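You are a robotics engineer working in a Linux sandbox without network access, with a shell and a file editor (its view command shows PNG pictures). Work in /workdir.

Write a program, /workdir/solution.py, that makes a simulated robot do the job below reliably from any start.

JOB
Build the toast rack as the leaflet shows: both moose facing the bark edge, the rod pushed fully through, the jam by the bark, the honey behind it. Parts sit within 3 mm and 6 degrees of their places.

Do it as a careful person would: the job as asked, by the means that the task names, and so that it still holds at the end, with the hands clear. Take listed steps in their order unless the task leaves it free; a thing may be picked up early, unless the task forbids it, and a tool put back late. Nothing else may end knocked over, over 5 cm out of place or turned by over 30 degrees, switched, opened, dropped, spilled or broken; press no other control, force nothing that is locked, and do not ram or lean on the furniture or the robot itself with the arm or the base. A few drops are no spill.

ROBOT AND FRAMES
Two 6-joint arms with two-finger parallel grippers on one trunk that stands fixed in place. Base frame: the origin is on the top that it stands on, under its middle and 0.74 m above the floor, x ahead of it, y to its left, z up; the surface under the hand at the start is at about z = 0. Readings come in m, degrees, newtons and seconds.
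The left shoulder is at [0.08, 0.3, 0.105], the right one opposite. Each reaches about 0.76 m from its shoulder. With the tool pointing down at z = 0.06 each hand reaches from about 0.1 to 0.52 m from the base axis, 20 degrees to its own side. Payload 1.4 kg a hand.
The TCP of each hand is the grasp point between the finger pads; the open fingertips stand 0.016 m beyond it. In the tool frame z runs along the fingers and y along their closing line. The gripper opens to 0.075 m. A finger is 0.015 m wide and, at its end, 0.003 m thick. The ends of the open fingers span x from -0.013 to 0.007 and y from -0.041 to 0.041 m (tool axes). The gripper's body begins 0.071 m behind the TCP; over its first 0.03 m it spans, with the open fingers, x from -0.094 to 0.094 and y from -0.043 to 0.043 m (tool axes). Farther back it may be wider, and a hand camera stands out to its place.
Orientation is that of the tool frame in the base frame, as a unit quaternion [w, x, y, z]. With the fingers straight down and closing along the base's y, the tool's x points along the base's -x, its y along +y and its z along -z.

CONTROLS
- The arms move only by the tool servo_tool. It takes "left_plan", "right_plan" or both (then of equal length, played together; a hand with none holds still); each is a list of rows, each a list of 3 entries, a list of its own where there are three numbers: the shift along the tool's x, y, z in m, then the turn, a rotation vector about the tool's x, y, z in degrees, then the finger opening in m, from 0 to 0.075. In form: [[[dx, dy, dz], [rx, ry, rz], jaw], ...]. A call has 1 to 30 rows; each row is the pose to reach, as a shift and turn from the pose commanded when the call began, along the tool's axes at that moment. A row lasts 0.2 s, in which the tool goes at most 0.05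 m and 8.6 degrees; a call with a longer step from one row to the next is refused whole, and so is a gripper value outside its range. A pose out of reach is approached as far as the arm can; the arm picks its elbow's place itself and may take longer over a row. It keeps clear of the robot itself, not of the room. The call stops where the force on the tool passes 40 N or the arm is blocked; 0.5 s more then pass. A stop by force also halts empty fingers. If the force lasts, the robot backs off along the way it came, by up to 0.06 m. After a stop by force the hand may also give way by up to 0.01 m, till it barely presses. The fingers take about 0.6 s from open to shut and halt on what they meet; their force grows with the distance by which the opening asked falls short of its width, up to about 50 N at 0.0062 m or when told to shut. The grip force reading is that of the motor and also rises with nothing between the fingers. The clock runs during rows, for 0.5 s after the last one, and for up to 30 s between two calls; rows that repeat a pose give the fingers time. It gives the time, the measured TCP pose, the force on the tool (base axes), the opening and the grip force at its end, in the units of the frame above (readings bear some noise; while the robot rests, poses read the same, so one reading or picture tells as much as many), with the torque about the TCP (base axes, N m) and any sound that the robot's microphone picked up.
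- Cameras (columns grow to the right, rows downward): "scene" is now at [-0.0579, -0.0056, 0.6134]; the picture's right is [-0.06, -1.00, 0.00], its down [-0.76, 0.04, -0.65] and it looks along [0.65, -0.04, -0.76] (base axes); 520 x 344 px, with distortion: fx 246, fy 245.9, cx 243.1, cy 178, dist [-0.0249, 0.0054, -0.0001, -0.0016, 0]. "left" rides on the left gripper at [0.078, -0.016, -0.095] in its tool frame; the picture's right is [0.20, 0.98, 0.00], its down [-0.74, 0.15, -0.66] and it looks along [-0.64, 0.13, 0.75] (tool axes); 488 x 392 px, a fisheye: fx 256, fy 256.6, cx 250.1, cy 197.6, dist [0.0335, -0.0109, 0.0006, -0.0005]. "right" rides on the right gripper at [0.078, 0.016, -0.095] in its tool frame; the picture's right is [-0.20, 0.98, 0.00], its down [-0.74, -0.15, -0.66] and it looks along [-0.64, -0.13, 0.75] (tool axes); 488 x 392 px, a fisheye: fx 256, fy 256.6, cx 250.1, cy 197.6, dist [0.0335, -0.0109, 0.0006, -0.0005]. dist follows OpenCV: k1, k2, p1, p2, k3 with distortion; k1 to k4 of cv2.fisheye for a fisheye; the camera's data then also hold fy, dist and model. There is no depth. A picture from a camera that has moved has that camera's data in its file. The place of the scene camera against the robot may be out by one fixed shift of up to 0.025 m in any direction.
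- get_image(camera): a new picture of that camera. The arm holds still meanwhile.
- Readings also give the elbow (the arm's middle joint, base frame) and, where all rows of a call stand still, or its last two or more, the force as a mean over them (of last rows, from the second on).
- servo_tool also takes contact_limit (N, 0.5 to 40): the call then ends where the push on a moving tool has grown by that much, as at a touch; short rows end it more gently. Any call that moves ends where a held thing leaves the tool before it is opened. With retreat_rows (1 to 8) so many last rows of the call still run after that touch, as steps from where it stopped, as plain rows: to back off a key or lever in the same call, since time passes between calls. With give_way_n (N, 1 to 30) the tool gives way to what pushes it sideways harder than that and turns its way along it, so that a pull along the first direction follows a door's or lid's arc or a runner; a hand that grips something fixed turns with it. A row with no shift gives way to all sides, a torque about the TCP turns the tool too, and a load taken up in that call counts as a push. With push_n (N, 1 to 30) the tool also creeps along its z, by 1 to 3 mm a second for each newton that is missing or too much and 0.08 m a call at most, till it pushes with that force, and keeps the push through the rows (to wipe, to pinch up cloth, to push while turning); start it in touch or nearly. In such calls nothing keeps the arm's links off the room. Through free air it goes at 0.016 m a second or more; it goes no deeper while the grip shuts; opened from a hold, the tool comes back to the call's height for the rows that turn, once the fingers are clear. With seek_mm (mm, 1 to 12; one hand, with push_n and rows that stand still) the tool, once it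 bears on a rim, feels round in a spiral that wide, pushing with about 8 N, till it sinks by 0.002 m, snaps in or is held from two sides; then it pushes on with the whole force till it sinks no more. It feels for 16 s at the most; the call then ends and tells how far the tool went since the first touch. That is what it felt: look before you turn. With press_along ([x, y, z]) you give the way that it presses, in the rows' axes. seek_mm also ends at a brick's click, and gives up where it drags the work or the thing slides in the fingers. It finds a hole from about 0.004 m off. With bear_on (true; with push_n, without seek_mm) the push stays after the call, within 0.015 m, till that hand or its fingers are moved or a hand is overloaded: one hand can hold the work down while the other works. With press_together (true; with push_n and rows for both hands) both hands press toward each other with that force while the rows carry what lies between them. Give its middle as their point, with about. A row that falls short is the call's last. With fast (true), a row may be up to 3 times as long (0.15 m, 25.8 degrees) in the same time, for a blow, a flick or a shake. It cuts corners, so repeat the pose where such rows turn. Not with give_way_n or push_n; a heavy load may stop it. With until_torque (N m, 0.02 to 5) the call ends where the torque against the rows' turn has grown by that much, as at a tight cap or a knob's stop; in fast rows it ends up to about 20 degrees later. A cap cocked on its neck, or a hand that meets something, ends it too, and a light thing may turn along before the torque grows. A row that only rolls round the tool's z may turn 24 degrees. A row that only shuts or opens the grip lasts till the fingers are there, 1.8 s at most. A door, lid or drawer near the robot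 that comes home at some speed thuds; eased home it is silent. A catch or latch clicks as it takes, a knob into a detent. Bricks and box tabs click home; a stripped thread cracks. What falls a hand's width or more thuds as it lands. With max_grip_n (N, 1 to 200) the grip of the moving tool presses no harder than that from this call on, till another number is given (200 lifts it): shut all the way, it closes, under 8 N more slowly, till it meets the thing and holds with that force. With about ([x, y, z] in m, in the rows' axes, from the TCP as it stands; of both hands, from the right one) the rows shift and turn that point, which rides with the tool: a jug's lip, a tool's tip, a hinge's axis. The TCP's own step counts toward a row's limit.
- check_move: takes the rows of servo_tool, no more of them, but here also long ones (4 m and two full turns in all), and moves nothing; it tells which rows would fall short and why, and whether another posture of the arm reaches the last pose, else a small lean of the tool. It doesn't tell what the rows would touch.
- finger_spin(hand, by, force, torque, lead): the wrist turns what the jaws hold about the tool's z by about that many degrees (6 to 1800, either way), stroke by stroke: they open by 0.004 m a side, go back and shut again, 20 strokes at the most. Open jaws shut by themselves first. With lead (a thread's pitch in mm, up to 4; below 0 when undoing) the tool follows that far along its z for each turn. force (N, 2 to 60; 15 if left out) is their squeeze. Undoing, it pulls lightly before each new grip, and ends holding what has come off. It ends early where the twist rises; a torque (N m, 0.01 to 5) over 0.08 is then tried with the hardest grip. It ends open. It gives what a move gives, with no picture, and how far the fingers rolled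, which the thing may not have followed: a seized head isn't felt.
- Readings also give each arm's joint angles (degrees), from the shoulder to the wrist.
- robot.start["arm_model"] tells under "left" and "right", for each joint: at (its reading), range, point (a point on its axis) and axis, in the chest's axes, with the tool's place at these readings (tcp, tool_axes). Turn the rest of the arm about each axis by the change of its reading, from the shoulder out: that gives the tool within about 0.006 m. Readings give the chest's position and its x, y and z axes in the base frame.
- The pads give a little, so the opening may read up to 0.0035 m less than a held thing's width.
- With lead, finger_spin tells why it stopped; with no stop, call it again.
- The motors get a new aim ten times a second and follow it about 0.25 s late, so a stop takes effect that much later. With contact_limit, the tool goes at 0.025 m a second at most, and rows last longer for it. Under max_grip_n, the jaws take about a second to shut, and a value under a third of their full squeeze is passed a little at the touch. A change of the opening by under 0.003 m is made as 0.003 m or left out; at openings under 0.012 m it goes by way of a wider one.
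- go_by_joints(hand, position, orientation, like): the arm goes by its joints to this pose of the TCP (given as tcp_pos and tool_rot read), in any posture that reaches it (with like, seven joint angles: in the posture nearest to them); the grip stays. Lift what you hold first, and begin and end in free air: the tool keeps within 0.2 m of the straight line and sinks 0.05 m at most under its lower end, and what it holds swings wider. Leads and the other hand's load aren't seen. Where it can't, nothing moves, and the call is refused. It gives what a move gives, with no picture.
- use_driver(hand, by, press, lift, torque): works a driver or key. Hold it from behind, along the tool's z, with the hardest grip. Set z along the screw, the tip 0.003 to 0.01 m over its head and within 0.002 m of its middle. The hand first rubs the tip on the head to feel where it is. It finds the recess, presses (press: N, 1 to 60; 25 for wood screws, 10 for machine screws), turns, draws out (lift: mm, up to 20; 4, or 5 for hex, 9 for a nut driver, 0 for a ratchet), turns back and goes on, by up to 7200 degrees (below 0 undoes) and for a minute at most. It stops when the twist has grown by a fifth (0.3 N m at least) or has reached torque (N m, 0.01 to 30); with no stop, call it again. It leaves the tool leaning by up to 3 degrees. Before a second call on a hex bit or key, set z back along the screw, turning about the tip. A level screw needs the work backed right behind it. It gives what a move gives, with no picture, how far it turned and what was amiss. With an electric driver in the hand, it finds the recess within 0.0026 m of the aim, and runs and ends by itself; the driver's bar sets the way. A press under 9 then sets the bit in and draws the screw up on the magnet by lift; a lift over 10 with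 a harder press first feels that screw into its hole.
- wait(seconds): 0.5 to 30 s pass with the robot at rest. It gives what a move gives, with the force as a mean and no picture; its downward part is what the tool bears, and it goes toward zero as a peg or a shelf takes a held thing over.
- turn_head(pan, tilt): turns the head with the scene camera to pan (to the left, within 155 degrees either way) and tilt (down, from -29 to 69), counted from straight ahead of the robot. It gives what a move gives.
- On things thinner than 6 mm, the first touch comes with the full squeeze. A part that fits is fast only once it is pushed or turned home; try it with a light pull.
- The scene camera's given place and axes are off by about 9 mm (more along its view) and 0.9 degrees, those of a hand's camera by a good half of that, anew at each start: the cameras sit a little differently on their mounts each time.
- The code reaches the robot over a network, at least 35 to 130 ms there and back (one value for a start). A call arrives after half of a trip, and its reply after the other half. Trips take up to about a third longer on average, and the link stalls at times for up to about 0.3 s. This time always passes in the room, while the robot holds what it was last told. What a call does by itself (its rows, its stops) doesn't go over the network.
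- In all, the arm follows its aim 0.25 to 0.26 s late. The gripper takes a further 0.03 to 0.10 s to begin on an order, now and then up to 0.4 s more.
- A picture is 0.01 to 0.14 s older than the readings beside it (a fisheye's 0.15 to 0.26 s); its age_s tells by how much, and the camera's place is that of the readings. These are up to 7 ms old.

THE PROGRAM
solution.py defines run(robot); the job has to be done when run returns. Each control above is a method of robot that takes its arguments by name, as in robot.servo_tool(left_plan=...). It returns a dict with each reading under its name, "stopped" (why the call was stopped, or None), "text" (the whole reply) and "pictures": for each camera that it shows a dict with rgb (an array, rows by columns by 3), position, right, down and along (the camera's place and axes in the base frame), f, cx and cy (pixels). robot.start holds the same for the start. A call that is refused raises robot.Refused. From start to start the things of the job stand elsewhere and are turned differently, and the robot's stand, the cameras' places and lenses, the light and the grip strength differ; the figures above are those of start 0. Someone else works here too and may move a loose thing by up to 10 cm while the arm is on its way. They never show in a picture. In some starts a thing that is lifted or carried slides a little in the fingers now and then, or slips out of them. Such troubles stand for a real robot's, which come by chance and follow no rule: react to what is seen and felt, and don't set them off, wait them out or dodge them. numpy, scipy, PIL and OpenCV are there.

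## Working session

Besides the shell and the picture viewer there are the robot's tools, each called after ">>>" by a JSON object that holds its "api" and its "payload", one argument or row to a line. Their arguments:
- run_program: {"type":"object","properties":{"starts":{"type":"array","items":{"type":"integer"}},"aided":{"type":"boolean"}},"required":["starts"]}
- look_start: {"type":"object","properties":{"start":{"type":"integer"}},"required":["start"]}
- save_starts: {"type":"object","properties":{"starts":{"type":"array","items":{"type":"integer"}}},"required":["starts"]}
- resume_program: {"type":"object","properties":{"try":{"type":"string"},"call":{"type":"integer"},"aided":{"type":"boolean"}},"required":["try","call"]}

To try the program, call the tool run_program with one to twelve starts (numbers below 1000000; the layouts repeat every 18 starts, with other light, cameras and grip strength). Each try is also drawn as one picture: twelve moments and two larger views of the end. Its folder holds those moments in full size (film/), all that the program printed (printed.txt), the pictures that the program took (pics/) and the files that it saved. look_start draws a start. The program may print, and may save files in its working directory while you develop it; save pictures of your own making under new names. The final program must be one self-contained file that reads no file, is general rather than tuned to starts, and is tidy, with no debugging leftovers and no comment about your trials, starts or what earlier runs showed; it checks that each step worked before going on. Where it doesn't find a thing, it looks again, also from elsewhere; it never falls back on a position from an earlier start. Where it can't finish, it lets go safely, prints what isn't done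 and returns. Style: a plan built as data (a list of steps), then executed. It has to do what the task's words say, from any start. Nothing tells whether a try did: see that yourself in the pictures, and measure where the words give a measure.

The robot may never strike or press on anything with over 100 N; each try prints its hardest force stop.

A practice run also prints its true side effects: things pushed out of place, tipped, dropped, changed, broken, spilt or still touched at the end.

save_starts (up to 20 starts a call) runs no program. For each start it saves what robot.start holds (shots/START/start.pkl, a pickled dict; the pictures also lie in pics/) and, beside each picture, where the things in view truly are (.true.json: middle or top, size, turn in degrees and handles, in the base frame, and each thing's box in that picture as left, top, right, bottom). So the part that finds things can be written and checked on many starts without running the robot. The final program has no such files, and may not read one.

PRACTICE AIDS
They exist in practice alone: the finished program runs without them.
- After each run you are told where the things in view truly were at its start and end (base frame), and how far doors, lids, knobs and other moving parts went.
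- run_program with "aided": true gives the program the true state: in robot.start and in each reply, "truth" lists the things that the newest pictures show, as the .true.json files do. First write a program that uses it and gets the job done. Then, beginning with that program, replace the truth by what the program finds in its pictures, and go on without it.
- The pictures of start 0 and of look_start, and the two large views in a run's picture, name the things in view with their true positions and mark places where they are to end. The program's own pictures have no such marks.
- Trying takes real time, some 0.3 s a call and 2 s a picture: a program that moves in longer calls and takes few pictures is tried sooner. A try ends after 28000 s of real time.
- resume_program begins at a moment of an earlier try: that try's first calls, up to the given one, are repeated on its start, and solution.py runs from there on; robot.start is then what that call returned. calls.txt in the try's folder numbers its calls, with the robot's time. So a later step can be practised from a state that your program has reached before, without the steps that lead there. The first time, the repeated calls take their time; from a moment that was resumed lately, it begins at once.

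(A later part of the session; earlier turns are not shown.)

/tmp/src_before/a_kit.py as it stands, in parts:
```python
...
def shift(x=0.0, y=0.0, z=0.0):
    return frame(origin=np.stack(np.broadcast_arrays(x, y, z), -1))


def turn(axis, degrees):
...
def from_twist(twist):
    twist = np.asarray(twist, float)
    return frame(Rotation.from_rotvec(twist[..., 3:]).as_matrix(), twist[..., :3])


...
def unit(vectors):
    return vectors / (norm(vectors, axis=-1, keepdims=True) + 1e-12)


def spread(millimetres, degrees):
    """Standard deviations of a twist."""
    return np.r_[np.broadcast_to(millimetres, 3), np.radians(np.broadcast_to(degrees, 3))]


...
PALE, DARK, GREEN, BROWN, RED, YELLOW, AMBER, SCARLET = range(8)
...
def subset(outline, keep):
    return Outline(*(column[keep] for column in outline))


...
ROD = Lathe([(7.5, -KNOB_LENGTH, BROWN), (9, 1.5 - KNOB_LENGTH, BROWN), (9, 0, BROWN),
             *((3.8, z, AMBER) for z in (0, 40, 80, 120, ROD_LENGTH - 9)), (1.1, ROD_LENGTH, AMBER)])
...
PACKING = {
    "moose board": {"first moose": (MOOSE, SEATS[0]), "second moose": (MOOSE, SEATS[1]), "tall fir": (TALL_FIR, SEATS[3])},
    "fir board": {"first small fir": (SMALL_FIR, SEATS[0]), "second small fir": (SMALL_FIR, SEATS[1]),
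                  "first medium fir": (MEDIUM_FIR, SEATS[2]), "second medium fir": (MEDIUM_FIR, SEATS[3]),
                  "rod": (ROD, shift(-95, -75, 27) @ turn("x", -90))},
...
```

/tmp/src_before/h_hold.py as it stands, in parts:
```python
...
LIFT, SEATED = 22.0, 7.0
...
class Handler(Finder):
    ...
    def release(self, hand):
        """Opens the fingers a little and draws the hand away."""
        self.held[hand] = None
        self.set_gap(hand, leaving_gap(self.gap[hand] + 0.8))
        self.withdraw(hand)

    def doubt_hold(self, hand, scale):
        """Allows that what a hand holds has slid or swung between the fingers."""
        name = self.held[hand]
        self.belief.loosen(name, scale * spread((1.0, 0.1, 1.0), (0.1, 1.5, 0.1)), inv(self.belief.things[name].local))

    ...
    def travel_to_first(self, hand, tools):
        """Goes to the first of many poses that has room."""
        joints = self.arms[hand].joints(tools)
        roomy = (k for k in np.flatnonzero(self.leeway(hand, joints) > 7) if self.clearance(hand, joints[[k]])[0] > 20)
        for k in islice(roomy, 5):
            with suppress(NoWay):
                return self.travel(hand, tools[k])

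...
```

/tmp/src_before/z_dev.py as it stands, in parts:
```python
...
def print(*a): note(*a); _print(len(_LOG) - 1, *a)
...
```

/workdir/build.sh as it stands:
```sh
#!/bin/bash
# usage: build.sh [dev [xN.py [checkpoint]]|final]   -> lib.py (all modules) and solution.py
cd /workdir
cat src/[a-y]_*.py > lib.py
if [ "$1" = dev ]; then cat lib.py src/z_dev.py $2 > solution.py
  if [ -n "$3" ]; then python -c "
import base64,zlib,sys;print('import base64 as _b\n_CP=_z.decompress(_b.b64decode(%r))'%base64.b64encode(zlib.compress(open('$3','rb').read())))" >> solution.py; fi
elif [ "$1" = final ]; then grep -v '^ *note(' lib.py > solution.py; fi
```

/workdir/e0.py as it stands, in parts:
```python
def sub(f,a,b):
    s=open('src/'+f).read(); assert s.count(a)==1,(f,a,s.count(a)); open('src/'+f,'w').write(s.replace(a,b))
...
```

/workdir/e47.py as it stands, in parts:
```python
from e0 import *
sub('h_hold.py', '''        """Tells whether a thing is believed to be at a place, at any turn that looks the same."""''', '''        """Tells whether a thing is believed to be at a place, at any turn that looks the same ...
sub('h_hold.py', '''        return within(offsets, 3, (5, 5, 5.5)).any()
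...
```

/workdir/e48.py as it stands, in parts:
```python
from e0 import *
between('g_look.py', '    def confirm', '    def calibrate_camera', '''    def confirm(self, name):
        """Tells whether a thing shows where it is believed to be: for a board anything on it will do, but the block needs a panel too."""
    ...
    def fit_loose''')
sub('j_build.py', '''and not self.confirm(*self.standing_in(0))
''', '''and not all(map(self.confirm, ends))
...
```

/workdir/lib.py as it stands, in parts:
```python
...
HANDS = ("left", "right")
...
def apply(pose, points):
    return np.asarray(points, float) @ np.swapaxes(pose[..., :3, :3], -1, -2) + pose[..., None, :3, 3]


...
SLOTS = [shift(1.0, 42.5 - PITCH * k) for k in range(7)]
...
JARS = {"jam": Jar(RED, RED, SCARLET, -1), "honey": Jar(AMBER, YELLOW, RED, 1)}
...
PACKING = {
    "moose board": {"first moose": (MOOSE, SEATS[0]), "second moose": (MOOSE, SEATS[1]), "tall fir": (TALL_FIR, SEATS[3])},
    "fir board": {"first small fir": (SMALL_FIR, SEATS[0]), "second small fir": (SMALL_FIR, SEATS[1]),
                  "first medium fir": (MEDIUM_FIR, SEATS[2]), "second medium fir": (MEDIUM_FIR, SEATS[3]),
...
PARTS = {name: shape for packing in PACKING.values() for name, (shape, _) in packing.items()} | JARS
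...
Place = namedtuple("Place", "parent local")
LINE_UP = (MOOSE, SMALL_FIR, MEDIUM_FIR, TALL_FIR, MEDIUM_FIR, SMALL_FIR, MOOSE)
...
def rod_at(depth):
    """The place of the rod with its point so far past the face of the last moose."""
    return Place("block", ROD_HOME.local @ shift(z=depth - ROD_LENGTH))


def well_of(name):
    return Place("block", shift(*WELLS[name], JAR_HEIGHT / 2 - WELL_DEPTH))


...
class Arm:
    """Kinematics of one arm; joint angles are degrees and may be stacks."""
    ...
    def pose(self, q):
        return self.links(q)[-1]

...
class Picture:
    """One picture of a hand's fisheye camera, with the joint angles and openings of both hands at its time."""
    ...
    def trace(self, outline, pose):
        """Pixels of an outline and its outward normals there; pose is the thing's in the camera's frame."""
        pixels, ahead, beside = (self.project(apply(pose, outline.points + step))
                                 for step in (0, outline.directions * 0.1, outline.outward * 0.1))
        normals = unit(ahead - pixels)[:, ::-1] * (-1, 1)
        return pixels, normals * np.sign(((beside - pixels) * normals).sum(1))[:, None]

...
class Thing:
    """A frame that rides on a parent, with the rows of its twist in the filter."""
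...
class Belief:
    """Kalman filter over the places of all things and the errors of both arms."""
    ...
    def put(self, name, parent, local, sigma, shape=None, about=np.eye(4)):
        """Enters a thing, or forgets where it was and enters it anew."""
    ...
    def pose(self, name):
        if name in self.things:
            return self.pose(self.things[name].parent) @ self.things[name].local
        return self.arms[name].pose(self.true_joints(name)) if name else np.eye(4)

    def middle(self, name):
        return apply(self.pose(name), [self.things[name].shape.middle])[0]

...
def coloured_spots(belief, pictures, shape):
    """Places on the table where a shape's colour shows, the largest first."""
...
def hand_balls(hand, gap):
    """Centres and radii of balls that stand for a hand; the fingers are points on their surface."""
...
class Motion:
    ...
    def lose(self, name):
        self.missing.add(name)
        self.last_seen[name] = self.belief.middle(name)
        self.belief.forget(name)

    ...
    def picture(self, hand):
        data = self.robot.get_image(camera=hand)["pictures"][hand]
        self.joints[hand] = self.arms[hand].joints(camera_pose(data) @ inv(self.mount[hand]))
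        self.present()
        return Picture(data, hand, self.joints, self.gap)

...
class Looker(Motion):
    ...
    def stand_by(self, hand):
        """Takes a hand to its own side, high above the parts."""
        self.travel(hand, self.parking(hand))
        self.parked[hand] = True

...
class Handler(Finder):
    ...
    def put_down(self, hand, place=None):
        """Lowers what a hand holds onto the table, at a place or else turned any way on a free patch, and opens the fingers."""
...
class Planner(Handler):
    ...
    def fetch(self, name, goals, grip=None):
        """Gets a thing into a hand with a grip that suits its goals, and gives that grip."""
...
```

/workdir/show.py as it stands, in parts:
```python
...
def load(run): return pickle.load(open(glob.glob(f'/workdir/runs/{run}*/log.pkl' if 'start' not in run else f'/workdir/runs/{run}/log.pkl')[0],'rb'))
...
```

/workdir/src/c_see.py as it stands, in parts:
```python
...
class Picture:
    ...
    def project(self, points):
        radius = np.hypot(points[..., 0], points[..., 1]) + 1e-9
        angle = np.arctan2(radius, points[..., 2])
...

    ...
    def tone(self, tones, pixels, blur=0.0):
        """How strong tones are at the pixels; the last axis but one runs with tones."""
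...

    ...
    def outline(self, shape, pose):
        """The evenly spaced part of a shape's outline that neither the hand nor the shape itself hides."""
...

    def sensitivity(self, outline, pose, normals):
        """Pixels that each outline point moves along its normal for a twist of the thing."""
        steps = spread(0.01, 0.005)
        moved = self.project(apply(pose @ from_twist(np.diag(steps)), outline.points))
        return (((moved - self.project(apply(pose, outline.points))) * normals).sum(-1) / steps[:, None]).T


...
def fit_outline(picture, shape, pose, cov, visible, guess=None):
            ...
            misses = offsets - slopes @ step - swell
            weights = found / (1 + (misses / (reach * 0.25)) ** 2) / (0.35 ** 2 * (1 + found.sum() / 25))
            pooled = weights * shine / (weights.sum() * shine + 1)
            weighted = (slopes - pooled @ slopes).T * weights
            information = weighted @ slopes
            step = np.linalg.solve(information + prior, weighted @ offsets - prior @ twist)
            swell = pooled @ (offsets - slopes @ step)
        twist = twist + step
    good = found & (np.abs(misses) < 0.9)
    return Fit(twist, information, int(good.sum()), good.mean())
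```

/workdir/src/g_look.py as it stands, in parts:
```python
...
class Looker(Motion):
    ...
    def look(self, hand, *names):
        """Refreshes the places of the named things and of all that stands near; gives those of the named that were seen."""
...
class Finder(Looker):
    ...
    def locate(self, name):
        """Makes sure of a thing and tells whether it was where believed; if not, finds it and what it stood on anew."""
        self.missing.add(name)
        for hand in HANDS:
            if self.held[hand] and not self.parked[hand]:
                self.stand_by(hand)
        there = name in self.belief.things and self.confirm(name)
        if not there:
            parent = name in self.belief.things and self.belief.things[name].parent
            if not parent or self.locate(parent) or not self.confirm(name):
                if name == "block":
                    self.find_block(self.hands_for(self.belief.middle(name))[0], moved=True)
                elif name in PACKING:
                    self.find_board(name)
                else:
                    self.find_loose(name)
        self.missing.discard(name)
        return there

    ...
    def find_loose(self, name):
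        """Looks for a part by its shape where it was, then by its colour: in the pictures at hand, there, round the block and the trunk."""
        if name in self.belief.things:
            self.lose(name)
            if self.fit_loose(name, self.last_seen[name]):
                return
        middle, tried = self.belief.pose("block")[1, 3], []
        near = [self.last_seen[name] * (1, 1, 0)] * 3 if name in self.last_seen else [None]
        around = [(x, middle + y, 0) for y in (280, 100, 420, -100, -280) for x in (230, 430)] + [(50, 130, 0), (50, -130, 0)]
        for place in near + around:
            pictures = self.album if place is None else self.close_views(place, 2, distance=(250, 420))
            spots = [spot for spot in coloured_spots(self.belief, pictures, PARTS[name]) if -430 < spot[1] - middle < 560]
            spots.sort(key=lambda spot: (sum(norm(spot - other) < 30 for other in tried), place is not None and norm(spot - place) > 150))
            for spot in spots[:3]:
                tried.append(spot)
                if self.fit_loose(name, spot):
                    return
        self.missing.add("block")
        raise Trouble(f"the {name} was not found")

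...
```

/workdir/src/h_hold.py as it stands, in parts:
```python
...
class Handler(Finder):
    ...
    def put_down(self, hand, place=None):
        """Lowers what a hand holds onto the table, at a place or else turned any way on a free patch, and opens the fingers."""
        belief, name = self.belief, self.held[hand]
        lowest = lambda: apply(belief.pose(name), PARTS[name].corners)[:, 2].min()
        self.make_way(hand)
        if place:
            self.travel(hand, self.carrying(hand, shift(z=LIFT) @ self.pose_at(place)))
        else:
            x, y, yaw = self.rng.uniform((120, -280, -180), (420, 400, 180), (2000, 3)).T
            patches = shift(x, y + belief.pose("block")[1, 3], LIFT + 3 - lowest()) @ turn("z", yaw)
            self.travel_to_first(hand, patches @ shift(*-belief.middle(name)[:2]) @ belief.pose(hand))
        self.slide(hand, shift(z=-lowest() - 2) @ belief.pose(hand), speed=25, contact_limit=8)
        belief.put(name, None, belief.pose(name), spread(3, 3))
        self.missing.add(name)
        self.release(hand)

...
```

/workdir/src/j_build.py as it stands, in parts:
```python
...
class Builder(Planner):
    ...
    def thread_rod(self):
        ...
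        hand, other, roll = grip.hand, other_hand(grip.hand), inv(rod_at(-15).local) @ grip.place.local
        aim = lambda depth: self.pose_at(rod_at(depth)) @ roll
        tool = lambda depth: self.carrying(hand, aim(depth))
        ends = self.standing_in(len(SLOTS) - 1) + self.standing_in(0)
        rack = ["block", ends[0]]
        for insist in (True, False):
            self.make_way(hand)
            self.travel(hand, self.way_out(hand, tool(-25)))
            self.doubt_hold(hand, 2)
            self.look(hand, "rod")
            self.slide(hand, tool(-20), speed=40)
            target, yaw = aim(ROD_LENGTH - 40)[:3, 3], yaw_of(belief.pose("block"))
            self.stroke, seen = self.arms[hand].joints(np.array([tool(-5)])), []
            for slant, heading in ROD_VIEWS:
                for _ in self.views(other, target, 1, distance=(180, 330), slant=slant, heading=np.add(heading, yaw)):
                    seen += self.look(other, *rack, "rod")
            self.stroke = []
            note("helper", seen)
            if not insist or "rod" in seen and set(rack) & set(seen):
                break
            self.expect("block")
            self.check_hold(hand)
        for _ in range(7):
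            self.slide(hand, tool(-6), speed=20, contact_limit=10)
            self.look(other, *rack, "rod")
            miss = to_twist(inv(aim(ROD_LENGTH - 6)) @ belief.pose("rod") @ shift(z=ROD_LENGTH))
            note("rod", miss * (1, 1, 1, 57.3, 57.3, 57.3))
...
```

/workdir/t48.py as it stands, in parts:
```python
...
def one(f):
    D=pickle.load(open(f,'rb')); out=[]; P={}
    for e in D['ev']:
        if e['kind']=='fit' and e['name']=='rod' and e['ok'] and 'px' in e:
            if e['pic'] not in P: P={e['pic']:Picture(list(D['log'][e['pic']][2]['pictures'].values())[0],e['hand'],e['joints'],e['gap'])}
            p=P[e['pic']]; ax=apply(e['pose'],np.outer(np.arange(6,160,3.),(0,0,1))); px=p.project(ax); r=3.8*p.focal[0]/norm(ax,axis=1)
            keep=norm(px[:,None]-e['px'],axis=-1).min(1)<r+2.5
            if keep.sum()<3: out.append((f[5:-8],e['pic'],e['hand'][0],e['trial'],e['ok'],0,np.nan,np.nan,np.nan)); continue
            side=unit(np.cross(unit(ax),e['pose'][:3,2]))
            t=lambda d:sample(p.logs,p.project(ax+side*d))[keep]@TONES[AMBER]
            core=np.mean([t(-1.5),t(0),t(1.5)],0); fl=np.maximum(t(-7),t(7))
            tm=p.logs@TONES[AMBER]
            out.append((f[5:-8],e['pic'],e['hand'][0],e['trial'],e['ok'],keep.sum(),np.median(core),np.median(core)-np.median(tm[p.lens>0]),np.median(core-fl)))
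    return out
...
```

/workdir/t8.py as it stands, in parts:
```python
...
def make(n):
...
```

View /workdir/v/a.png

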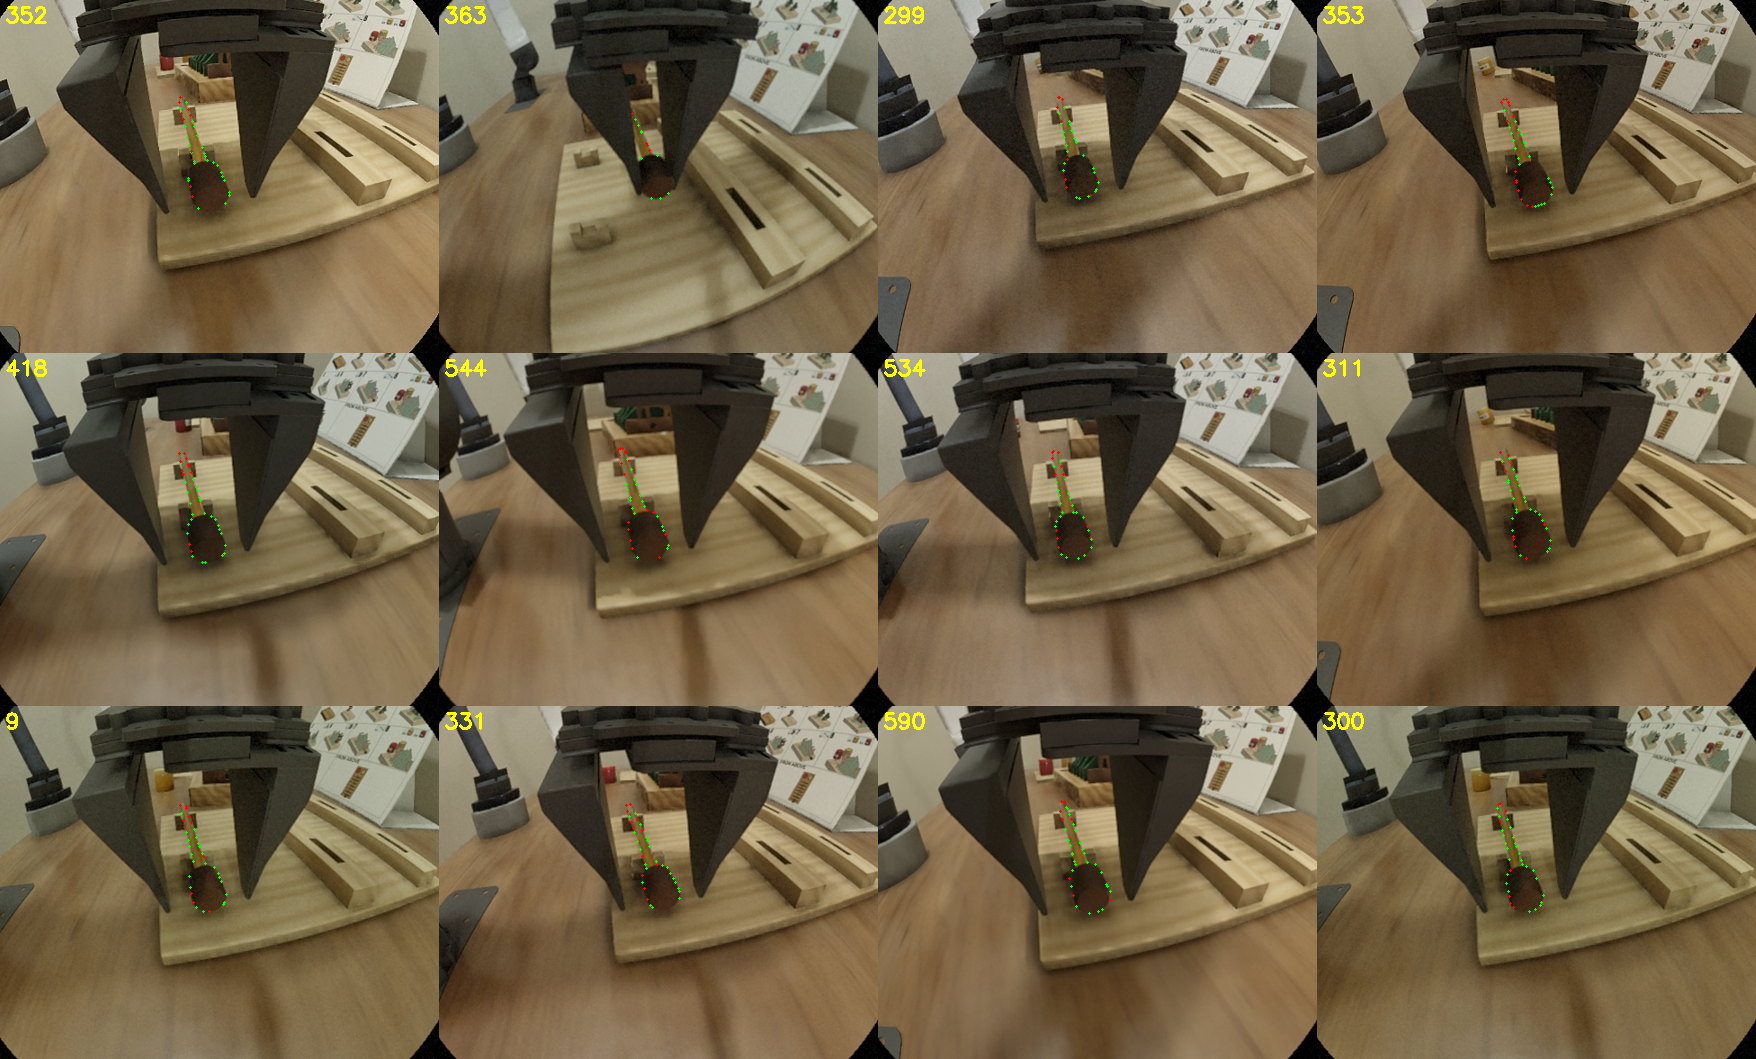

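```bash
cd /workdir; sed -i 's/<r+2.5$/<r+2.5; keep\&=np.abs(unit(ax)@e["pose"][:3,2])<0.8/; s/keep.sum()<3/keep.sum()<10/' t48.py; python t48.py; python - <<'E'
import pickle,numpy as np
R=pickle.load(open('/workdir/rodtones.pkl','rb'))
bad=[r for r in R if r[0].startswith('044') and (r[1]==284 or r[1]>560)]
good=[r for r in R if not r[3] and r not in bad]
for n,S in (('good',good),('bad',bad)):
    a=np.array([r[6:] for r in S]); print(n,len(S),np.isnan(a[:,0]).sum()); print(np.nanpercentile(a,[0,1,2,5,25,50,75,95,99,100],axis=0).T.round(2))
for r in sorted(good,key=lambda r:r[8] if r[5] else 9)[:10]: print(r[:4],np.round(r[4:],2))
print([ (r[1],np.round(r[5:],2)) for r in bad if r[1]==284])
E
cat > t49.py <<'E'
from lib import *
import pickle,glob
np.set_printoptions(precision=1,suppress=True,linewidth=200)
for f in [f for f in sorted(glob.glob('runs/*/log.pkl')) if f[5:8]>='025']:
    D=pickle.load(open(f,'rb')); ev=D['ev']; h=None
    for i,e in enumerate(ev):
        if e['kind']=='note' and e['text'].startswith('take rod'): h=e['text'].split()[3]; own=[]; hs=''
        if h and e['kind']=='fit' and e['name']=='rod' and not e['trial'] and e['gap'][h]<19 and e['gap'][h]>14:
            loc=inv(e['poses'][h])@e['poses']['rod']; a=np.degrees(np.arctan2(loc[0,2],loc[2,2]))
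            if e['hand']==h: own.append((round(e['fit'][0][:].dot(np.zeros(6))),a,e['ok'],np.degrees(norm(e['fit'][0][3:5]))))
            else: hs+='Y' if e['ok'] else ('n' if e['fit'][2]>5 else '.')
            last=a
        if h and e['kind']=='note' and e['text'].startswith('helper'): hs+='|'
        if h and e['kind']=='note' and e['text'].startswith('rod 20 ') and own:
            print(f[5:-8],' '.join('own %.2f turn %.1f err %.1f'%(o[2],o[3],o[1]-last) for o in own),hs,e['text'][7:12]); h=None
E
python t49.py
```

```text
good 1160 310
[[1.98 2.31 2.41 2.6  2.96 3.28 3.57 3.83 4.01 4.18]
 [0.93 1.34 1.45 1.61 2.06 2.37 2.8  3.06 3.16 3.23]
 [0.72 1.03 1.12 1.32 1.66 1.86 2.14 2.81 3.12 3.28]]
bad 204 3
[[ 0.9   0.94  0.97  1.2   1.61  1.74  1.77  1.81  1.82  1.83]
 [ 0.    0.02  0.12  0.33  0.69  0.86  0.91  1.    1.08  1.08]
 [-0.    0.01  0.04  0.06  0.34  0.54  0.61  0.7   0.73  0.73]]
('038_start95', 320, 'l', False) [ 0.58 40.    2.9   1.88  0.72]
('027_start57', 85, 'l', False) [ 0.8  37.    2.54  1.54  0.89]
('025_start59', 387, 'r', False) [ 0.6  10.    2.94  1.94  0.89]
('025_start58', 334, 'r', False) [ 0.52 10.    3.07  1.87  0.89]
('029_start110', 858, 'r', False) [ 0.76 13.    2.25  1.53  0.92]
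('041_start157', 447, 'r', False) [ 0.89 18.    2.11  1.15  0.96]
('038_start113', 385, 'r', False) [ 0.81 16.    2.49  1.78  0.97]
('041_start139', 372, 'r', False) [ 0.91 17.    2.36  1.44  1.  ]
('030_start58', 190, 'r', False) [ 0.82 30.    2.46  1.52  1.01]
('033_start71', 399, 'l', False) [ 0.95 15.    2.41  1.69  1.04]
[(284, array([42.  ,  1.61,  0.82,  0.37]))]
025_start56 own 0.81 turn 1.2 err -1.7 own 0.72 turn 0.5 err -1.3 YY|YYY 19.04
025_start58 own 0.76 turn 1.1 err -0.8 own 0.78 turn 0.1 err -0.9 YY|Y 20.39
025_start59 own 0.75 turn 0.3 err -0.6 own 0.85 turn 0.3 err -0.3 YY|Y 19.45
025_start60 own 0.83 turn 0.9 err -1.0 own 0.91 turn 0.1 err -1.1 YY|YY 17.29
025_start61 own 0.73 turn 0.5 err -0.5 own 0.89 turn 0.3 err -0.8 YY|YYY 19.42
025_start62 own 0.99 turn 2.3 err 2.3 own 0.94 turn 0.3 err 2.5 YY|YY 18.74
025_start63 own 0.88 turn 0.3 err -0.8 own 0.85 turn 0.2 err -0.9 YY|YY 19.23
025_start64 own 0.95 turn 1.6 err 2.4 own 0.88 turn 0.6 err 3.0 own 0.96 turn 0.6 err -0.2 own 0.95 turn 0.6 err 0.4 Y|Y|YYY 20.81
025_start65 own 0.80 turn 1.0 err -1.9 own 0.71 turn 0.2 err -2.1 YY|YY 20.89
025_start66 own 0.85 turn 0.3 err -1.8 own 0.83 turn 0.0 err -1.8 YY|YY 18.45
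025_start67 own 0.93 turn 2.5 err 2.6 own 0.94 turn 0.1 err 2.7 own 0.93 turn 0.6 err 0.7 own 0.87 turn 0.3 err 1.1 own 0.94 turn 0.6 err 0.6 own 0.94 turn 0.5 err 1.1 own 0.90 turn 0.8 err 1.0 own 0.95 turn 0.5 err 1.4 own 0.91 turn 0.8 err 1.4 own 0.94 turn 0.3 err 1.6 own 0.90 turn 0.5 err 0.9 own 0.93 turn 0.6 err 1.5 own 0.93 turn 0.8 err 1.3 own 0.97 turn 0.4 err 1.6 own 0.92 turn 0.6 err 0.8 own 0.95 turn 0.3 err 1.1 own 0.93 turn 1.2 err 1.4 own 0.92 turn 0.1 err 1.5 own 0.91 turn 0.7 err 0.8 own 0.94 turn 0.4 err 1.2 Y|Y|Y|Y|Y|Y|Y|Y|Y|YY|Y 6.29 
026_start57 own 0.71 turn 0.6 err -0.2 YYY|Y 20.36
026_start67 own 0.97 turn 0.7 err 1.7 YY|YYYY 19.34
027_start57 own 0.89 turn 0.4 err 150.1 own 0.90 turn 0.2 err 150.2 own 0.80 turn 0.2 err -0.0 YYYY|Y 20.16
028_start101 own 0.76 turn 0.8 err 0.4 YYY|YYYY 19.05
028_start102 own 0.87 turn 3.1 err 3.2 YYY|YY 17.2 
028_start104 own 0.97 turn 1.8 err 2.1 YY|YYY 19.56
028_start105 own 0.91 turn 0.6 err -0.7 YYY|YY 20.45
029_start106 own 1.00 turn 1.6 err 2.1 YY|YY 20.75
029_start107 own 0.83 turn 3.2 err 1.7 YYYY|YY 19.34
029_start108 own 0.99 turn 1.1 err 0.5 YY|YYY 14.81
029_start109 own 0.76 turn 1.6 err 0.9 YYY|nYY 18.45
029_start110 own 0.86 turn 1.5 err -0.7 YYY|Y 20.55
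029_start111 own 0.78 turn 0.7 err 0.2 YYY|Y 20.72
030_start58 own 0.78 turn 2.9 err 2.9 YYY|YYYY 4.53 
031_start63 own 0.77 turn 0.6 err -0.3 YYY|YYYn 13.51
032_start63 own 0.81 turn 0.8 err 0.8 YYY|YYYn 14.76
033_start68 own 0.93 turn 1.0 err 2.4 YY|YYY 20.03
033_start69 own 0.62 turn 3.4 err 3.2 YYY|YY 20.58
033_start70 own 0.95 turn 1.5 err 0.9 YY|YYYY 17.65
033_start71 own 0.87 turn 0.9 err -1.1 YY|YYY 19.06
033_start72 own 1.00 turn 0.9 err 3.1 YY|YY 20.0 
033_start73 own 0.71 turn 5.8 err 4.9 YnY|YY 16.22
033_start74 own 0.85 turn 0.5 err 0.7 YYY|YY 18.02
033_start75 own 0.78 turn 2.3 err 1.9 YYY|Y 18.83
033_start76 own 0.71 turn 3.4 err 2.4 YYY|YY 15.61
033_start77 own 0.51 turn 2.2 err -2.7 YYY|Y 21.23
033_start78 own 0.81 turn 0.3 err -0.9 YYY|YY 17.38
033_start79 own 0.89 turn 1.4 err -1.7 YYY|YYYY 18.26
036_start85 own 0.93 turn 3.4 err 2.4 YY|YYY 6.45 
036_start88 own 0.96 turn 3.3 err 2.9 YY|YY 17.09
036_start91 own 0.83 turn 0.4 err 0.5 YYY|YY 18.83
037_start67 own 0.92 turn 0.3 err 0.6 YY|Y 20.09
037_start73 own 0.59 turn 2.7 err -3.0 YYY|YYYY 18.86
037_start85 own 0.93 turn 0.8 err 0.3 YY|Y 20.99
037_start88 own 1.00 turn 0.5 err 0.2 YY|Y 19.38
038_start112 own 0.84 turn 1.2 err 0.7 nYY|Y 18.16
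038_start113 own 0.73 turn 0.5 err -0.2 nYY|Y 18.48
038_start114 own 0.79 turn 0.3 err -0.5 YYY|Y 18.33
038_start115 own 0.75 turn 4.5 err 4.2 YYY|YYY 18.72
038_start92 own 0.87 turn 0.9 err 0.2 YYY|Y 19.11
038_start93 own 0.71 turn 0.7 err 1.3 YYY|YY 19.44
038_start94 own 0.91 turn 3.2 err 2.2 YYY|YYYn 3.35 
038_start95 own 0.79 turn 0.2 err -0.5 YYY|Y 19.45
038_start96 own 0.87 turn 0.2 err -14.9 own 0.88 turn 0.1 err -15.5 own 0.82 turn 0.4 err 0.3 YYYY|YY 19.78
038_start97 own 0.83 turn 0.9 err 0.5 YYY|Y 18.28
038_start98 own 0.93 turn 0.5 err -0.4 YY|YY 19.45
038_start99 own 0.79 turn 1.8 err 1.8 YYY|YY 19.88
040_start118 own 0.88 turn 0.9 err -0.8 YY|Y 18.28
040_start121 own 0.93 turn 0.5 err 0.5 YY|YYY 19.72
041_start130 own 0.81 turn 0.2 err -0.5 YnYY|Y 19.24
041_start136 own 0.77 turn 2.9 err 2.4 YYY|YY 18.82
041_start139 own 0.93 turn 0.3 err 1.3 YYY|YYYY 19.72
041_start143 own 0.98 turn 0.2 err 0.4 YYYY|Y 18.23
041_start145 own 0.77 turn 1.9 err 0.9 YYYY|YYYY 19.06
041_start154 own 0.88 turn 0.9 err -0.0 YYY|YY 20.56
041_start157 own 0.92 turn 1.0 err 1.1 YYY|YY 18.8 
041_start172 own 0.93 turn 0.9 err 1.4 YYY|Y 19.25
041_start175 own 0.91 turn 0.5 err 0.6 YYY|Y 18.83
041_start193 own 0.97 turn 0.7 err 1.5 YYY|Y 19.3 
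044_start205 own 0.69 turn 12.8 err -0.7 nnnY|nn 12.89
```

```bash
cd /workdir; sed -n 150,203p src/a_kit.py; cat t8.py fake.py | cut -c1-240; ls runs/044_start205
```

```text
        normals = np.array([np.cross(self.corners[f], self.corners[np.roll(f, -1)]).sum(0) for f in self.faces])
        self.normals = unit(normals) * np.sign((normals * self.centres).sum())
        sides = {}
        for number, face in enumerate(self.faces):
            for a, b in zip(face, np.roll(face, -1)):
                sides.setdefault((min(a, b), max(a, b)), []).append(number)
        columns = []
        for (a, b), pair in sides.items():
            points, directions = along(self.corners[[a, b]], 2.0, closed=False)
            count = len(points)
            columns.append((points, directions, np.tile(pair, (count, 1)), np.full(count, tones[a // rings.shape[1]])))
        self.points, self.directions, self.sides, self.point_tones = map(np.concatenate, zip(*columns))
        self.cloud = self.points[np.unique(self.points // 8, axis=0, return_index=True)[1]]

    def front(self, eye):
        """Which faces are turned to the eye; a cap that is seen at a graze only mirrors the room, and does not count."""
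        return (self.normals * unit(eye - self.centres)).sum(1) > 0.17 * (np.arange(len(self.faces)) < 2)

    def outline(self, eye):
        """The edges that part faces turned to the eye from the others."""
        rim = np.not_equal(*self.front(eye)[self.sides].T)
        outward = unit(np.cross(self.directions[rim], self.points[rim] - eye))
        outward *= np.sign((outward * self.normals[self.sides[rim]].sum(1)).sum(1))[:, None]
        return Outline(self.points[rim], self.directions[rim], outward, self.point_tones[rim])


class Prism(Solid):
    """A polygon in x and z, drawn out along y."""

    def __init__(self, corners, width, tone):
        self.polygon, self.width, self.section = np.array(corners, float), width, Section(corners)
        ring = np.concatenate([np.linspace(a, b, int(norm(b - a) // 25) + 1, endpoint=False)
                               for a, b in zip(self.polygon, np.roll(self.polygon, -1, 0))])
        super().__init__(np.array([np.insert(ring, 1, y, 1) for y in (-width / 2, width / 2)]), [tone] * 2)

    def distance(self, points):
        flat = self.section.distance(points[..., 0], points[..., 2])
        side = np.abs(points[..., 1]) - self.width / 2
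        return np.hypot(np.maximum(flat, 0), np.maximum(side, 0)) + np.minimum(np.maximum(flat, side), 0)


class Lathe(Solid):
    """A profile of (radius, z, tone), turned about z."""

    def __init__(self, profile):
        radii, heights, tones = np.array(profile).T
        self.section = Section(np.c_[np.r_[radii, -radii[::-1]], np.r_[heights, heights[::-1]]])
        angles = np.arange(32) * np.pi / 16
        rings = [np.c_[r * np.cos(angles), r * np.sin(angles), np.full(32, z)] for r, z in zip(radii, heights)]
        super().__init__(np.array(rings), tones.astype(int))

    def distance(self, points):
        return self.section.distance(np.hypot(points[..., 0], points[..., 1]), points[..., 2])

"""offline whole job with a kinematic fake and perfect sight"""
from fake import *
import lib
NOTES=[]
lib.note=lambda *a:NOTES.append(a); lib.FORCE_CORNER=0
Belief.observe=lambda s,*a,**k:1.0
Motion.picture=lambda s,h:type('P',(),dict(hand=h,joints=dict(s.joints)))()
Finder.fit_best=lambda *a:True
def make(n):
    f=Fake(n); j=Builder(f); furnish(j,n); j.calibrated=set(HANDS); j.surveyed=set(HANDS); j.missing=set(); j.fence=j.belief.pose('leaflet')[:2,3]+(60,0)
    og=Handler.grasp
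    W=j.W={h:0 for h in HANDS}; f.width=lambda h:W[h]/1000
    def grasp(name,grip): W[grip.hand]=grip.width-.7; og(j,name,grip)
    def release(hand): Handler.release(j,hand); W[hand]=0
    j.grasp=grasp; j.release=release
    for h in HANDS: j.rise(h)
    return j
if __name__=='__main__':
  for n in map(int,sys.argv[1:]):
    t=time.process_time(); j=make(n); NOTES.clear()
    try:
        for step in PLAN:
            if step.arguments and step.arguments[0] in JARS and step.arguments[0] not in j.belief.things: continue
            if step.action is Builder.inspect and not JARS.keys()<=j.belief.things.keys(): continue
            step.action(j,*step.arguments)
    except Trouble as e: print('TROUBLE',step.words,e)
    print(n,f'cpu {time.process_time()-t:.0f} rows {j.robot.rows}',' '.join(f"{a[3][0]}{a[2]:.2f}"+('' if a[7]=='block' else '*' if a[7] else '!') for a in NOTES if a[0]=='take'),flush=True)
"""kinematic stand-in for planning tests"""
import pickle,sys,time,numpy as np, lib
from lib import *
from feas import truth
np.set_printoptions(precision=1,suppress=True,linewidth=200)
class Fake:
    class Refused(Exception): pass
    def __init__(s,n):
        s.start=pickle.load(open(f'shots/{n}/start.pkl','rb')); s.r=dict(s.start); s.rows=0; s.calls=0; s.pics=0
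        s.P={h:frame(Rotation.from_quat(np.roll(s.r[h+'_tool_rot'],-1)).as_matrix(),np.array(s.r[h+'_tcp_pos'])*1000) for h in HANDS}
        s.K={h:inv(s.P[h])@camera_pose(s.start['pictures'][h]) for h in HANDS}; s.width=lambda h:0.006
    def servo_tool(s,**k):
        s.calls+=1
        for h in HANDS:
            rows=k.get(h+'_plan')
            if rows:
                assert len(rows)<=30; M=[np.eye(4)]+[from_twist(np.r_[np.array(r[0])*1000,np.radians(r[1])]) for r in rows]
                d=to_twist(inv(np.array(M[:-1]))@np.array(M[1:])); assert norm(d[:,:3],axis=1).max()<50 and np.degrees(norm(d[:,3:],axis=1)).max()<8.6,d
                s.P[h]=s.P[h]@M[-1]; s.r[h+'_tcp_pos']=s.P[h][:3,3]/1000; s.r[h+'_tool_rot']=np.roll(Rotation.from_matrix(s.P[h][:3,:3]).as_quat(),1); s.r[h+'_finger_gap']=max(rows[-1][2],s.width(h)); s.rows+=len(rows)
        return dict(s.r)
    def wait(s,seconds): s.calls+=1; return dict(s.r)
    def get_image(s,camera):
        s.pics+=1; C=s.P[camera]@s.K[camera]; return {'pictures':{camera:dict(s.start['pictures'][camera],position=C[:3,3]/1000,right=C[:3,0],down=C[:3,1],along=C[:3,2])}}
def furnish(j,n,jars=True):
    T={t['name']:t for t in truth(n)}; b=j.belief; sg=spread(.1,.1)
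    P=lambda n,z:shift(*np.array(T[n]['centre'][:2])*1000,z)@turn('z',T[n]['yaw']+90)
    b.put('block',None,P('slotted maple block',34),sg,BLOCK)
    for name,t in (('moose board','moose parts board'),('fir board','fir parts board')):
        b.put(name,None,P(t,0),sg,BOARD)
        for part,(shape,local) in PACKING[name].items(): b.put(part,name,local,sg,shape)
    t=T.get('leaflet'); b.put('leaflet',None,P('leaflet',0)@shift(-96.5) if t else shift(508,b.pose('block')[1,3]-35),sg,LEAFLET)
    for name in JARS if jars else ():
        t=T.get(f'mini {name} jar')
        if t: b.put(name,None,shift(*np.array(t['centre'])*1000)@turn('z',t['yaw']+90)@turn('x',t['tilt']),sg,JARS[name])
    return T
calls.txt
cp_step1_346.pkl
cp_step1_443.pkl
cp_step1_597.pkl
cp_step1_633.pkl
cp_step1_658.pkl
cp_step1_693.pkl
cp_step1_763.pkl
cp_step1_835.pkl
cp_step1_900.pkl
cp_step1_95.pkl
cp_step6_179.pkl
cp_step7_199.pkl
cp_step8_259.pkl
cp_step8_516.pkl
cp_trouble_306.pkl
cp_trouble_364.pkl
cp_trouble_527.pkl
cp_trouble_597.pkl
cp_trouble_652.pkl
cp_trouble_681.pkl
cp_trouble_715.pkl
cp_trouble_742.pkl
cp_trouble_786.pkl
cp_trouble_814.pkl
cp_trouble_858.pkl
cp_trouble_879.pkl
film
film.png
log.pkl
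pics
printed.txt
solution.py
```

```bash
cd /workdir; ./build.sh; cat > t50.py <<'E'
from t8 import *
from multiprocessing import Pool
def one(a):
    n,name=a; j=make(n); b=j.belief
    if name not in b.things: return a,'-'
    goals=[rod_at(-15),rod_at(115)] if name=='rod' else [well_of(name)] if name in JARS else [Place('block',SLOTS[LINE_UP.index(PARTS[name])])]
    g=j.fetch(name,goals); j.stand_by(g.hand); p0=b.middle(name); t=time.process_time()
    hb=apply(b.pose(g.hand),hand_balls(g.hand,j.gap[g.hand])[:,:3])[:,2]-hand_balls(g.hand,0)[:,3]; low=apply(b.pose(name),PARTS[name].corners)[:,2].min()
    j.put_down(g.hand)
    P=b.pose(name) if name in b.things else None
    return a,g.hand,p0,(b.middle(name) if P is not None else j.last_seen[name]),round(hb.min()-low),P is not None and P[:3,2],round(time.process_time()-t,1)
if __name__=='__main__':
    with Pool(2) as p:
        for r in p.imap(one,[(n,name) for n in (205,0,4,9) for name in ('rod','first moose','first small fir','honey')]): print(*r,flush=True)
E
time python t50.py
```

```text
(205, 'rod') right [ 355.2 -396.   265.9] [ 135.7 -139.3   46.5] 1 [0.9 0.1 0.4] 0.3
(205, 'first moose') left [281.3 371.8 224.6] [127.5 -13.8  53.6] 49 [-0.2  0.2  1. ] 0.2
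(205, 'first small fir') left [278.6 371.  221. ] [145.2 411.2  44. ] 43 [ 0. -0.  1.] 0.2
(205, 'honey') left [286.7 373.6 216.9] [169.4 -56.   28.3] 31 [-0.1  0.4  0.9] 0.3multiprocessing.pool.RemoteTraceback: 
"""
Traceback (most recent call last):
  File "/workdir/t50.py", line 7, in one
    g=j.fetch(name,goals); j.stand_by(g.hand); p0=b.middle(name); t=time.process_time()
  File "/workdir/lib.py", line 2056, in fetch
    raise Trouble(f"the {name} did not come into a fitting grip")
lib.Trouble: the rod did not come into a fitting grip
"""

The above exception was the direct cause of the following exception:

Traceback (most recent call last):
  File "/workdir/t50.py", line 14, in <module>
    for r in p.imap(one,[(n,name) for n in (205,0,4,9) for name in ('rod','first moose','first small fir','honey')]): print(*r,flush=True)
             ~~~~~~^^^^^^^^^^^^^^^^^^^^^^^^^^^^^^^^^^^^^^^^^^^^^^^^^^^^^^^^^^^^^^^^^^^^^^^^^^^^^^^^^^^^^^^^^^^^^^^^^
lib.Trouble: the rod did not come into a fitting grip

real	0m28.174s
user	0m43.436s
sys	0m1.045s
```

```bash
cd /workdir; python - <<'E'
from e0 import *
sub('c_see.py','''    def sensitivity(self, outline, pose, normals):''','''    def brassy(self, outline, pose):
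        """Tells whether the rod's shaft stands out in its colour, as far as it is seen from the side; edges of wood do not."""
        shaft = subset(outline, (outline.tones == AMBER) & (np.abs(unit(apply(pose, outline.points)) @ pose[:3, 2]) < 0.8))
        if len(shaft.points) < 20:
            return True
        lines = shaft.points * (0, 0, 1) + shaft.outward * np.array([-7, -1.5, 0, 1.5, 7])[:, None, None]
        tones = self.tone(shaft.tones, self.project(apply(pose, lines)))
        return np.median(tones[1:-1].mean(0) - tones[[0, -1]].max(0)) > 0.85

    def sensitivity(self, outline, pose, normals):''')
sub('c_see.py','''    good = found & (np.abs(misses) < 0.9)
''','''    good = found & (np.abs(misses) < 0.9) & (shape is not ROD or picture.brassy(outline, pose @ from_twist(twist)))
''')
sub('j_build.py','''            self.doubt_hold(hand, 2)
            self.look(hand, "rod")
''','''            self.look(hand, "rod")
            self.doubt_hold(hand, 2)
''')
sub('j_build.py','''if not insist or "rod" in seen and set(rack) & set(seen):''','''if not insist or seen.count("rod") > 1 and set(rack) & set(seen):''')
sub('g_look.py','''if -430 < spot[1] - middle < 560]''','''if abs(spot[1] - middle) < 560]''')
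sub('h_hold.py','''        """Lowers what a hand holds onto the table, at a place or else turned any way on a free patch, and opens the fingers."""''',
'''        """Lowers what a hand holds onto the table, at a place or else as low as it will lie on a free patch, and opens the fingers."""''')
sub('h_hold.py','''            x, y, yaw = self.rng.uniform((120, -280, -180), (420, 400, 180), (2000, 3)).T
            patches = shift(x, y + belief.pose("block")[1, 3], LIFT + 3 - lowest()) @ turn("z", yaw)
            self.travel_to_first(hand, patches @ shift(*-belief.middle(name)[:2]) @ belief.pose(hand))
''','''            x, y, yaw, lean = self.rng.uniform((120, -280, -180, -40), (420, 400, 180, 40), (4000, 4)).T
            tools = turn("z", yaw) @ belief.pose(hand) @ turn("y", lean)
            poses = tools @ belief.things[name].local
            middles, lows = apply(poses, [PARTS[name].middle])[:, 0], apply(poses, PARTS[name].corners)[..., 2].min(1)
            tools = shift(x - middles[:, 0], y + belief.pose("block")[1, 3] - middles[:, 1], LIFT + 12 - lows) @ tools
            self.travel_to_first(hand, tools[np.argsort(middles[:, 2] - lows)])
''')
sub('h_hold.py','''        self.missing.add(name)
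        self.release(hand)

''','''        self.missing.add(name)
        self.release(hand)
        if not place:
            self.lose(name)

''')
E
./build.sh; grep -n "def apply" -A6 src/a_kit.py
cat > t50.py <<'E'
from t8 import *
from multiprocessing import Pool
def one(a):
    n,name=a; j=make(n); b=j.belief
    if name not in b.things: return a,'-'
    if name=='rod':
        for k,p in zip((0,1,5,2,4,3,6),('second moose','first small fir','second small fir','first medium fir','second medium fir','tall fir','first moose')): b.put(p,'block',SLOTS[k],spread(.1,.1))
    goals=[rod_at(-15),rod_at(115)] if name=='rod' else [well_of(name)] if name in JARS else [Place('block',SLOTS[LINE_UP.index(PARTS[name])])]
    g=j.fetch(name,goals); j.stand_by(g.hand); p0=b.middle(name); t=time.process_time(); got=[]
    j.lose=lambda n:0
    j.put_down(g.hand); P=b.pose(name)
    return a,g.hand,p0,b.middle(name),P[:3,2]*10,round(time.process_time()-t,1)
if __name__=='__main__':
    with Pool(2) as p:
        for r in p.imap(one,[(n,name) for n in (205,0,4,9,13) for name in ('rod','first moose','first small fir','honey')]): print(*r,flush=True)
E
time python t50.py
```

```text
67:def apply(pose, points):
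68-    return np.asarray(points, float) @ np.swapaxes(pose[..., :3, :3], -1, -2) + pose[..., None, :3, 3]
69-
70-
71-def unit(vectors):
72-    return vectors / (norm(vectors, axis=-1, keepdims=True) + 1e-12)
73-
(205, 'rod') right [ 361.6 -398.1  244.5] [128.5 -70.5   4.7] [ 7.3  6.9 -0.3] 0.2
(205, 'first moose') left [281.3 371.8 224.6] [125.7  55.4  50.2] [-0. -0. 10.] 0.2
(205, 'first small fir') left [278.6 371.  221. ] [ 158.9 -134.2   44. ] [ 0. -0. 10.] 0.2
(205, 'honey') left [286.7 373.6 216.9] [210.3 352.7  22.6] [-0. -0. 10.] 0.2
(0, 'rod') right [ 210.5 -349.   186.6] [ 259.6 -276.7    4.6] [ 2.1  9.8 -0.3] 0.4
(0, 'first moose') left [280.7 371.5 224.4] [191.6 -74.4  50.2] [ 0.  0. 10.] 0.2
(0, 'first small fir') right [ 278.9 -371.3  221. ] [156.6  89.4  44. ] [-0.  0. 10.] 0.2
(0, 'honey') left [287.  373.5 216.9] [275.8 206.   22.5] [-0.  0. 10.] 0.2
(4, 'rod') right [ 361.7 -398.1  244.5] [128.5 -77.5   4.7] [ 7.3  6.9 -0.3] 0.2
(4, 'first moose') left [281.4 371.8 224.6] [125.7  48.4  50.2] [-0. -0. 10.] 0.2
(4, 'first small fir') left [277.6 370.6 221.1] [214.2 -30.   44. ] [-0.  0. 10.] 0.4
(4, 'honey') left [286.8 373.6 216.9] [210.3 345.7  22.6] [-0. -0. 10.] 0.2
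(9, 'rod') right [ 361.7 -398.   244.5] [165.1 210.    4.7] [ 8.   6.  -0.3] 0.8
(9, 'first moose') left [307.8 380.5 215.5] [143.5  49.   50.2] [ 0. -0. 10.] 0.2
(9, 'first small fir') left [278.7 371.1 221. ] [167.2 192.   44.1] [-0. -0. 10.] 0.2
(9, 'honey') left [286.8 373.7 216.9] [230.4 368.6  22.5] [-0.  0. 10.] 0.2
(13, 'rod') right [ 210.3 -348.8  186.6] [ 259.6 -263.7    4.6] [ 2.1  9.8 -0.3] 0.4
(13, 'first moose') left [281.4 371.9 224.6] [377.5 153.2  50.2] [-0. -0. 10.] 0.5
(13, 'first small fir') right [ 278.7 -371.1  221. ] [156.6 102.4  44. ] [-0.  0. 10.] 0.2
(13, 'honey') left [286.8 373.7 216.9] [210.3 238.7  22.6] [-0. -0. 10.] 0.2
real	0m13.681s
user	0m24.871s
sys	0m0.814s
```

```bash
cd /workdir; cat > t51.py <<'E'
from lib import *
import pickle,glob
from multiprocessing import Pool
def one(f):
    D=pickle.load(open(f,'rb')); out=[]; P={}
    for e in D['ev']:
        if e['kind']=='fit' and e['name']=='rod' and e['ok'] and 'px' in e:
            if e['pic'] not in P: P={e['pic']:Picture(list(D['log'][e['pic']][2]['pictures'].values())[0],e['hand'],e['joints'],e['gap'])}
            p=P[e['pic']]; o=p.outline(ROD,e['pose']); px=p.trace(o,e['pose'])[0]; o=subset(o,norm(px[:,None]-e['px'],axis=-1).min(1)<1)
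            out.append((f[5:-8],e['pic'],e['hand'][0],e['trial'],round(e['ok'],2),bool(p.brassy(o,e['pose']))))
    return out
if __name__=='__main__':
    fs=[f for f in sorted(glob.glob('runs/*/log.pkl')) if f[5:8]>='025']
    with Pool(2) as p: R=sum(p.map(one,fs,1),[])
    bad=[r for r in R if r[0].startswith('044') and (r[1]==284 or r[1]>560)]
    good=[r for r in R if not r[3] and r not in bad]
    print(len(good),[r for r in good if not r[5]]); print(len(bad),[r for r in bad if r[5]])
    tr=[r for r in R if r[3] and r not in bad]; print(len(tr),Counter((r[0],r[1]) for r in tr if not r[5]))
E
python t51.py
```

```text
1160 []
204 [('044_start205', 573, 'l', True, np.float64(0.76), True), ('044_start205', 573, 'l', True, np.float64(0.42), True), ('044_start205', 760, 'l', True, np.float64(0.43), True)]
710 Counter({('038_start96', 319): 8, ('028_start103', 586): 3, ('029_start106', 542): 2, ('029_start111', 521): 2, ('025_start57', 319): 1, ('025_start58', 60): 1, ('025_start63', 66): 1, ('028_start101', 66): 1, ('029_start110', 615): 1, ('033_start78', 66): 1, ('033_start79', 63): 1, ('038_start115', 60): 1, ('038_start93', 64): 1, ('041_start130', 60): 1})
```

```bash
cd /workdir; cat > t52.py <<'E'
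import lib
from lib import *
import pickle,glob
from multiprocessing import Pool
np.set_printoptions(precision=0,suppress=True,linewidth=200)
def belief_of(S):
    b=Belief({h:Arm(S['start'],h) for h in HANDS}); b.cov,b.errors,b.joints=S['cov'],S['errors'],S['joints']
    b.things={n:Thing(p,l,JARS.get(s) or vars(lib).get(s or ''),r) for n,(p,l,s,r) in S['things'].items()}; return b
def one(f):
    D=pickle.load(open(f,'rb')); out=[]; seen=set()
    J={e['pic']:e for e in D['ev'] if e['kind']=='fit'}
    for e in D['ev']:
        if e['kind']=='loose' and e['name'] not in seen and e['name'] in JARS and e['n']<130:
            seen.add(e['name']); b=belief_of(e['state']); first=e['pics'][0][0]
            ids=[n for n in J if n<first][-20:]
            pics=[Picture(list(D['log'][n][2]['pictures'].values())[0],J[n]['hand'],J[n]['joints'],J[n]['gap']) for n in ids]
            m=b.pose('block')[1,3]; sp=[s for s in coloured_spots(b,pics,PARTS[e['name']]) if abs(s[1]-m)<560]
            old=[s for s in sp if s[0]>80 and s[1]-m>-430]
            new=[(k,s[:2]) for k,s in enumerate(sp) if not(s[0]>80 and s[1]-m>-430)]
            out.append(f"{e['name']} n{len(old)} {new if new else ''}")
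    return f[5:-8],out
if __name__=='__main__':
    fs=[f for f in sorted(glob.glob('runs/*/log.pkl')) if f[5:8] in('033','038','041')]
    with Pool(2) as p:
        for r in p.imap(one,fs): print(*r,flush=True)
E
time python t52.py
```

```text
033_start68 ['jam n4 ', 'honey n4 ']
033_start69 ['jam n2 ', 'honey n5 ']
033_start70 ['jam n3 ', 'honey n3 ']
033_start71 ['jam n2 ', 'honey n5 ']
033_start72 ['jam n1 ', 'honey n11 ']
033_start73 ['jam n8 ', 'honey n5 ']
033_start74 ['jam n2 ', 'honey n3 ']
033_start75 ['jam n3 ', 'honey n5 ']
033_start76 ['jam n4 ', 'honey n5 ']
033_start77 ['jam n3 ', 'honey n5 ']
033_start78 ['jam n2 ', 'honey n5 ']
033_start79 ['jam n2 ', 'honey n3 ']
038_start112 ['jam n4 ', 'honey n2 ']
038_start113 ['jam n3 ', 'honey n2 ']
038_start114 ['jam n1 ', 'honey n6 ']
038_start115 ['jam n1 ', 'honey n1 ']
038_start92 ['jam n1 ', 'honey n5 ']
038_start93 ['jam n3 ', 'honey n4 ']
038_start94 ['jam n4 ', 'honey n3 ']
038_start95 ['jam n3 ', 'honey n2 ']
038_start96 ['jam n1 ', 'honey n9 ']
038_start97 ['jam n2 ', 'honey n1 ']
038_start98 ['jam n3 ', 'honey n6 ']
038_start99 ['jam n1 ', 'honey n4 ']
041_start130 ['jam n3 ', 'honey n4 ']
041_start136 ['jam n2 ', 'honey n7 ']
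041_start139 ['jam n3 ', 'honey n7 ']
041_start143 ['jam n1 ', 'honey n3 ']
041_start145 ['jam n5 ', 'honey n7 ']
041_start154 ['jam n1 ', 'honey n4 ']
041_start157 ['jam n3 ', 'honey n9 ']
041_start172 ['jam n2 ', 'honey n5 ']
041_start175 ['jam n3 ', 'honey n3 ']
041_start193 ['jam n2 ', 'honey n7 ']
real	2m30.899s
user	4m39.900s
sys	0m15.925s
```

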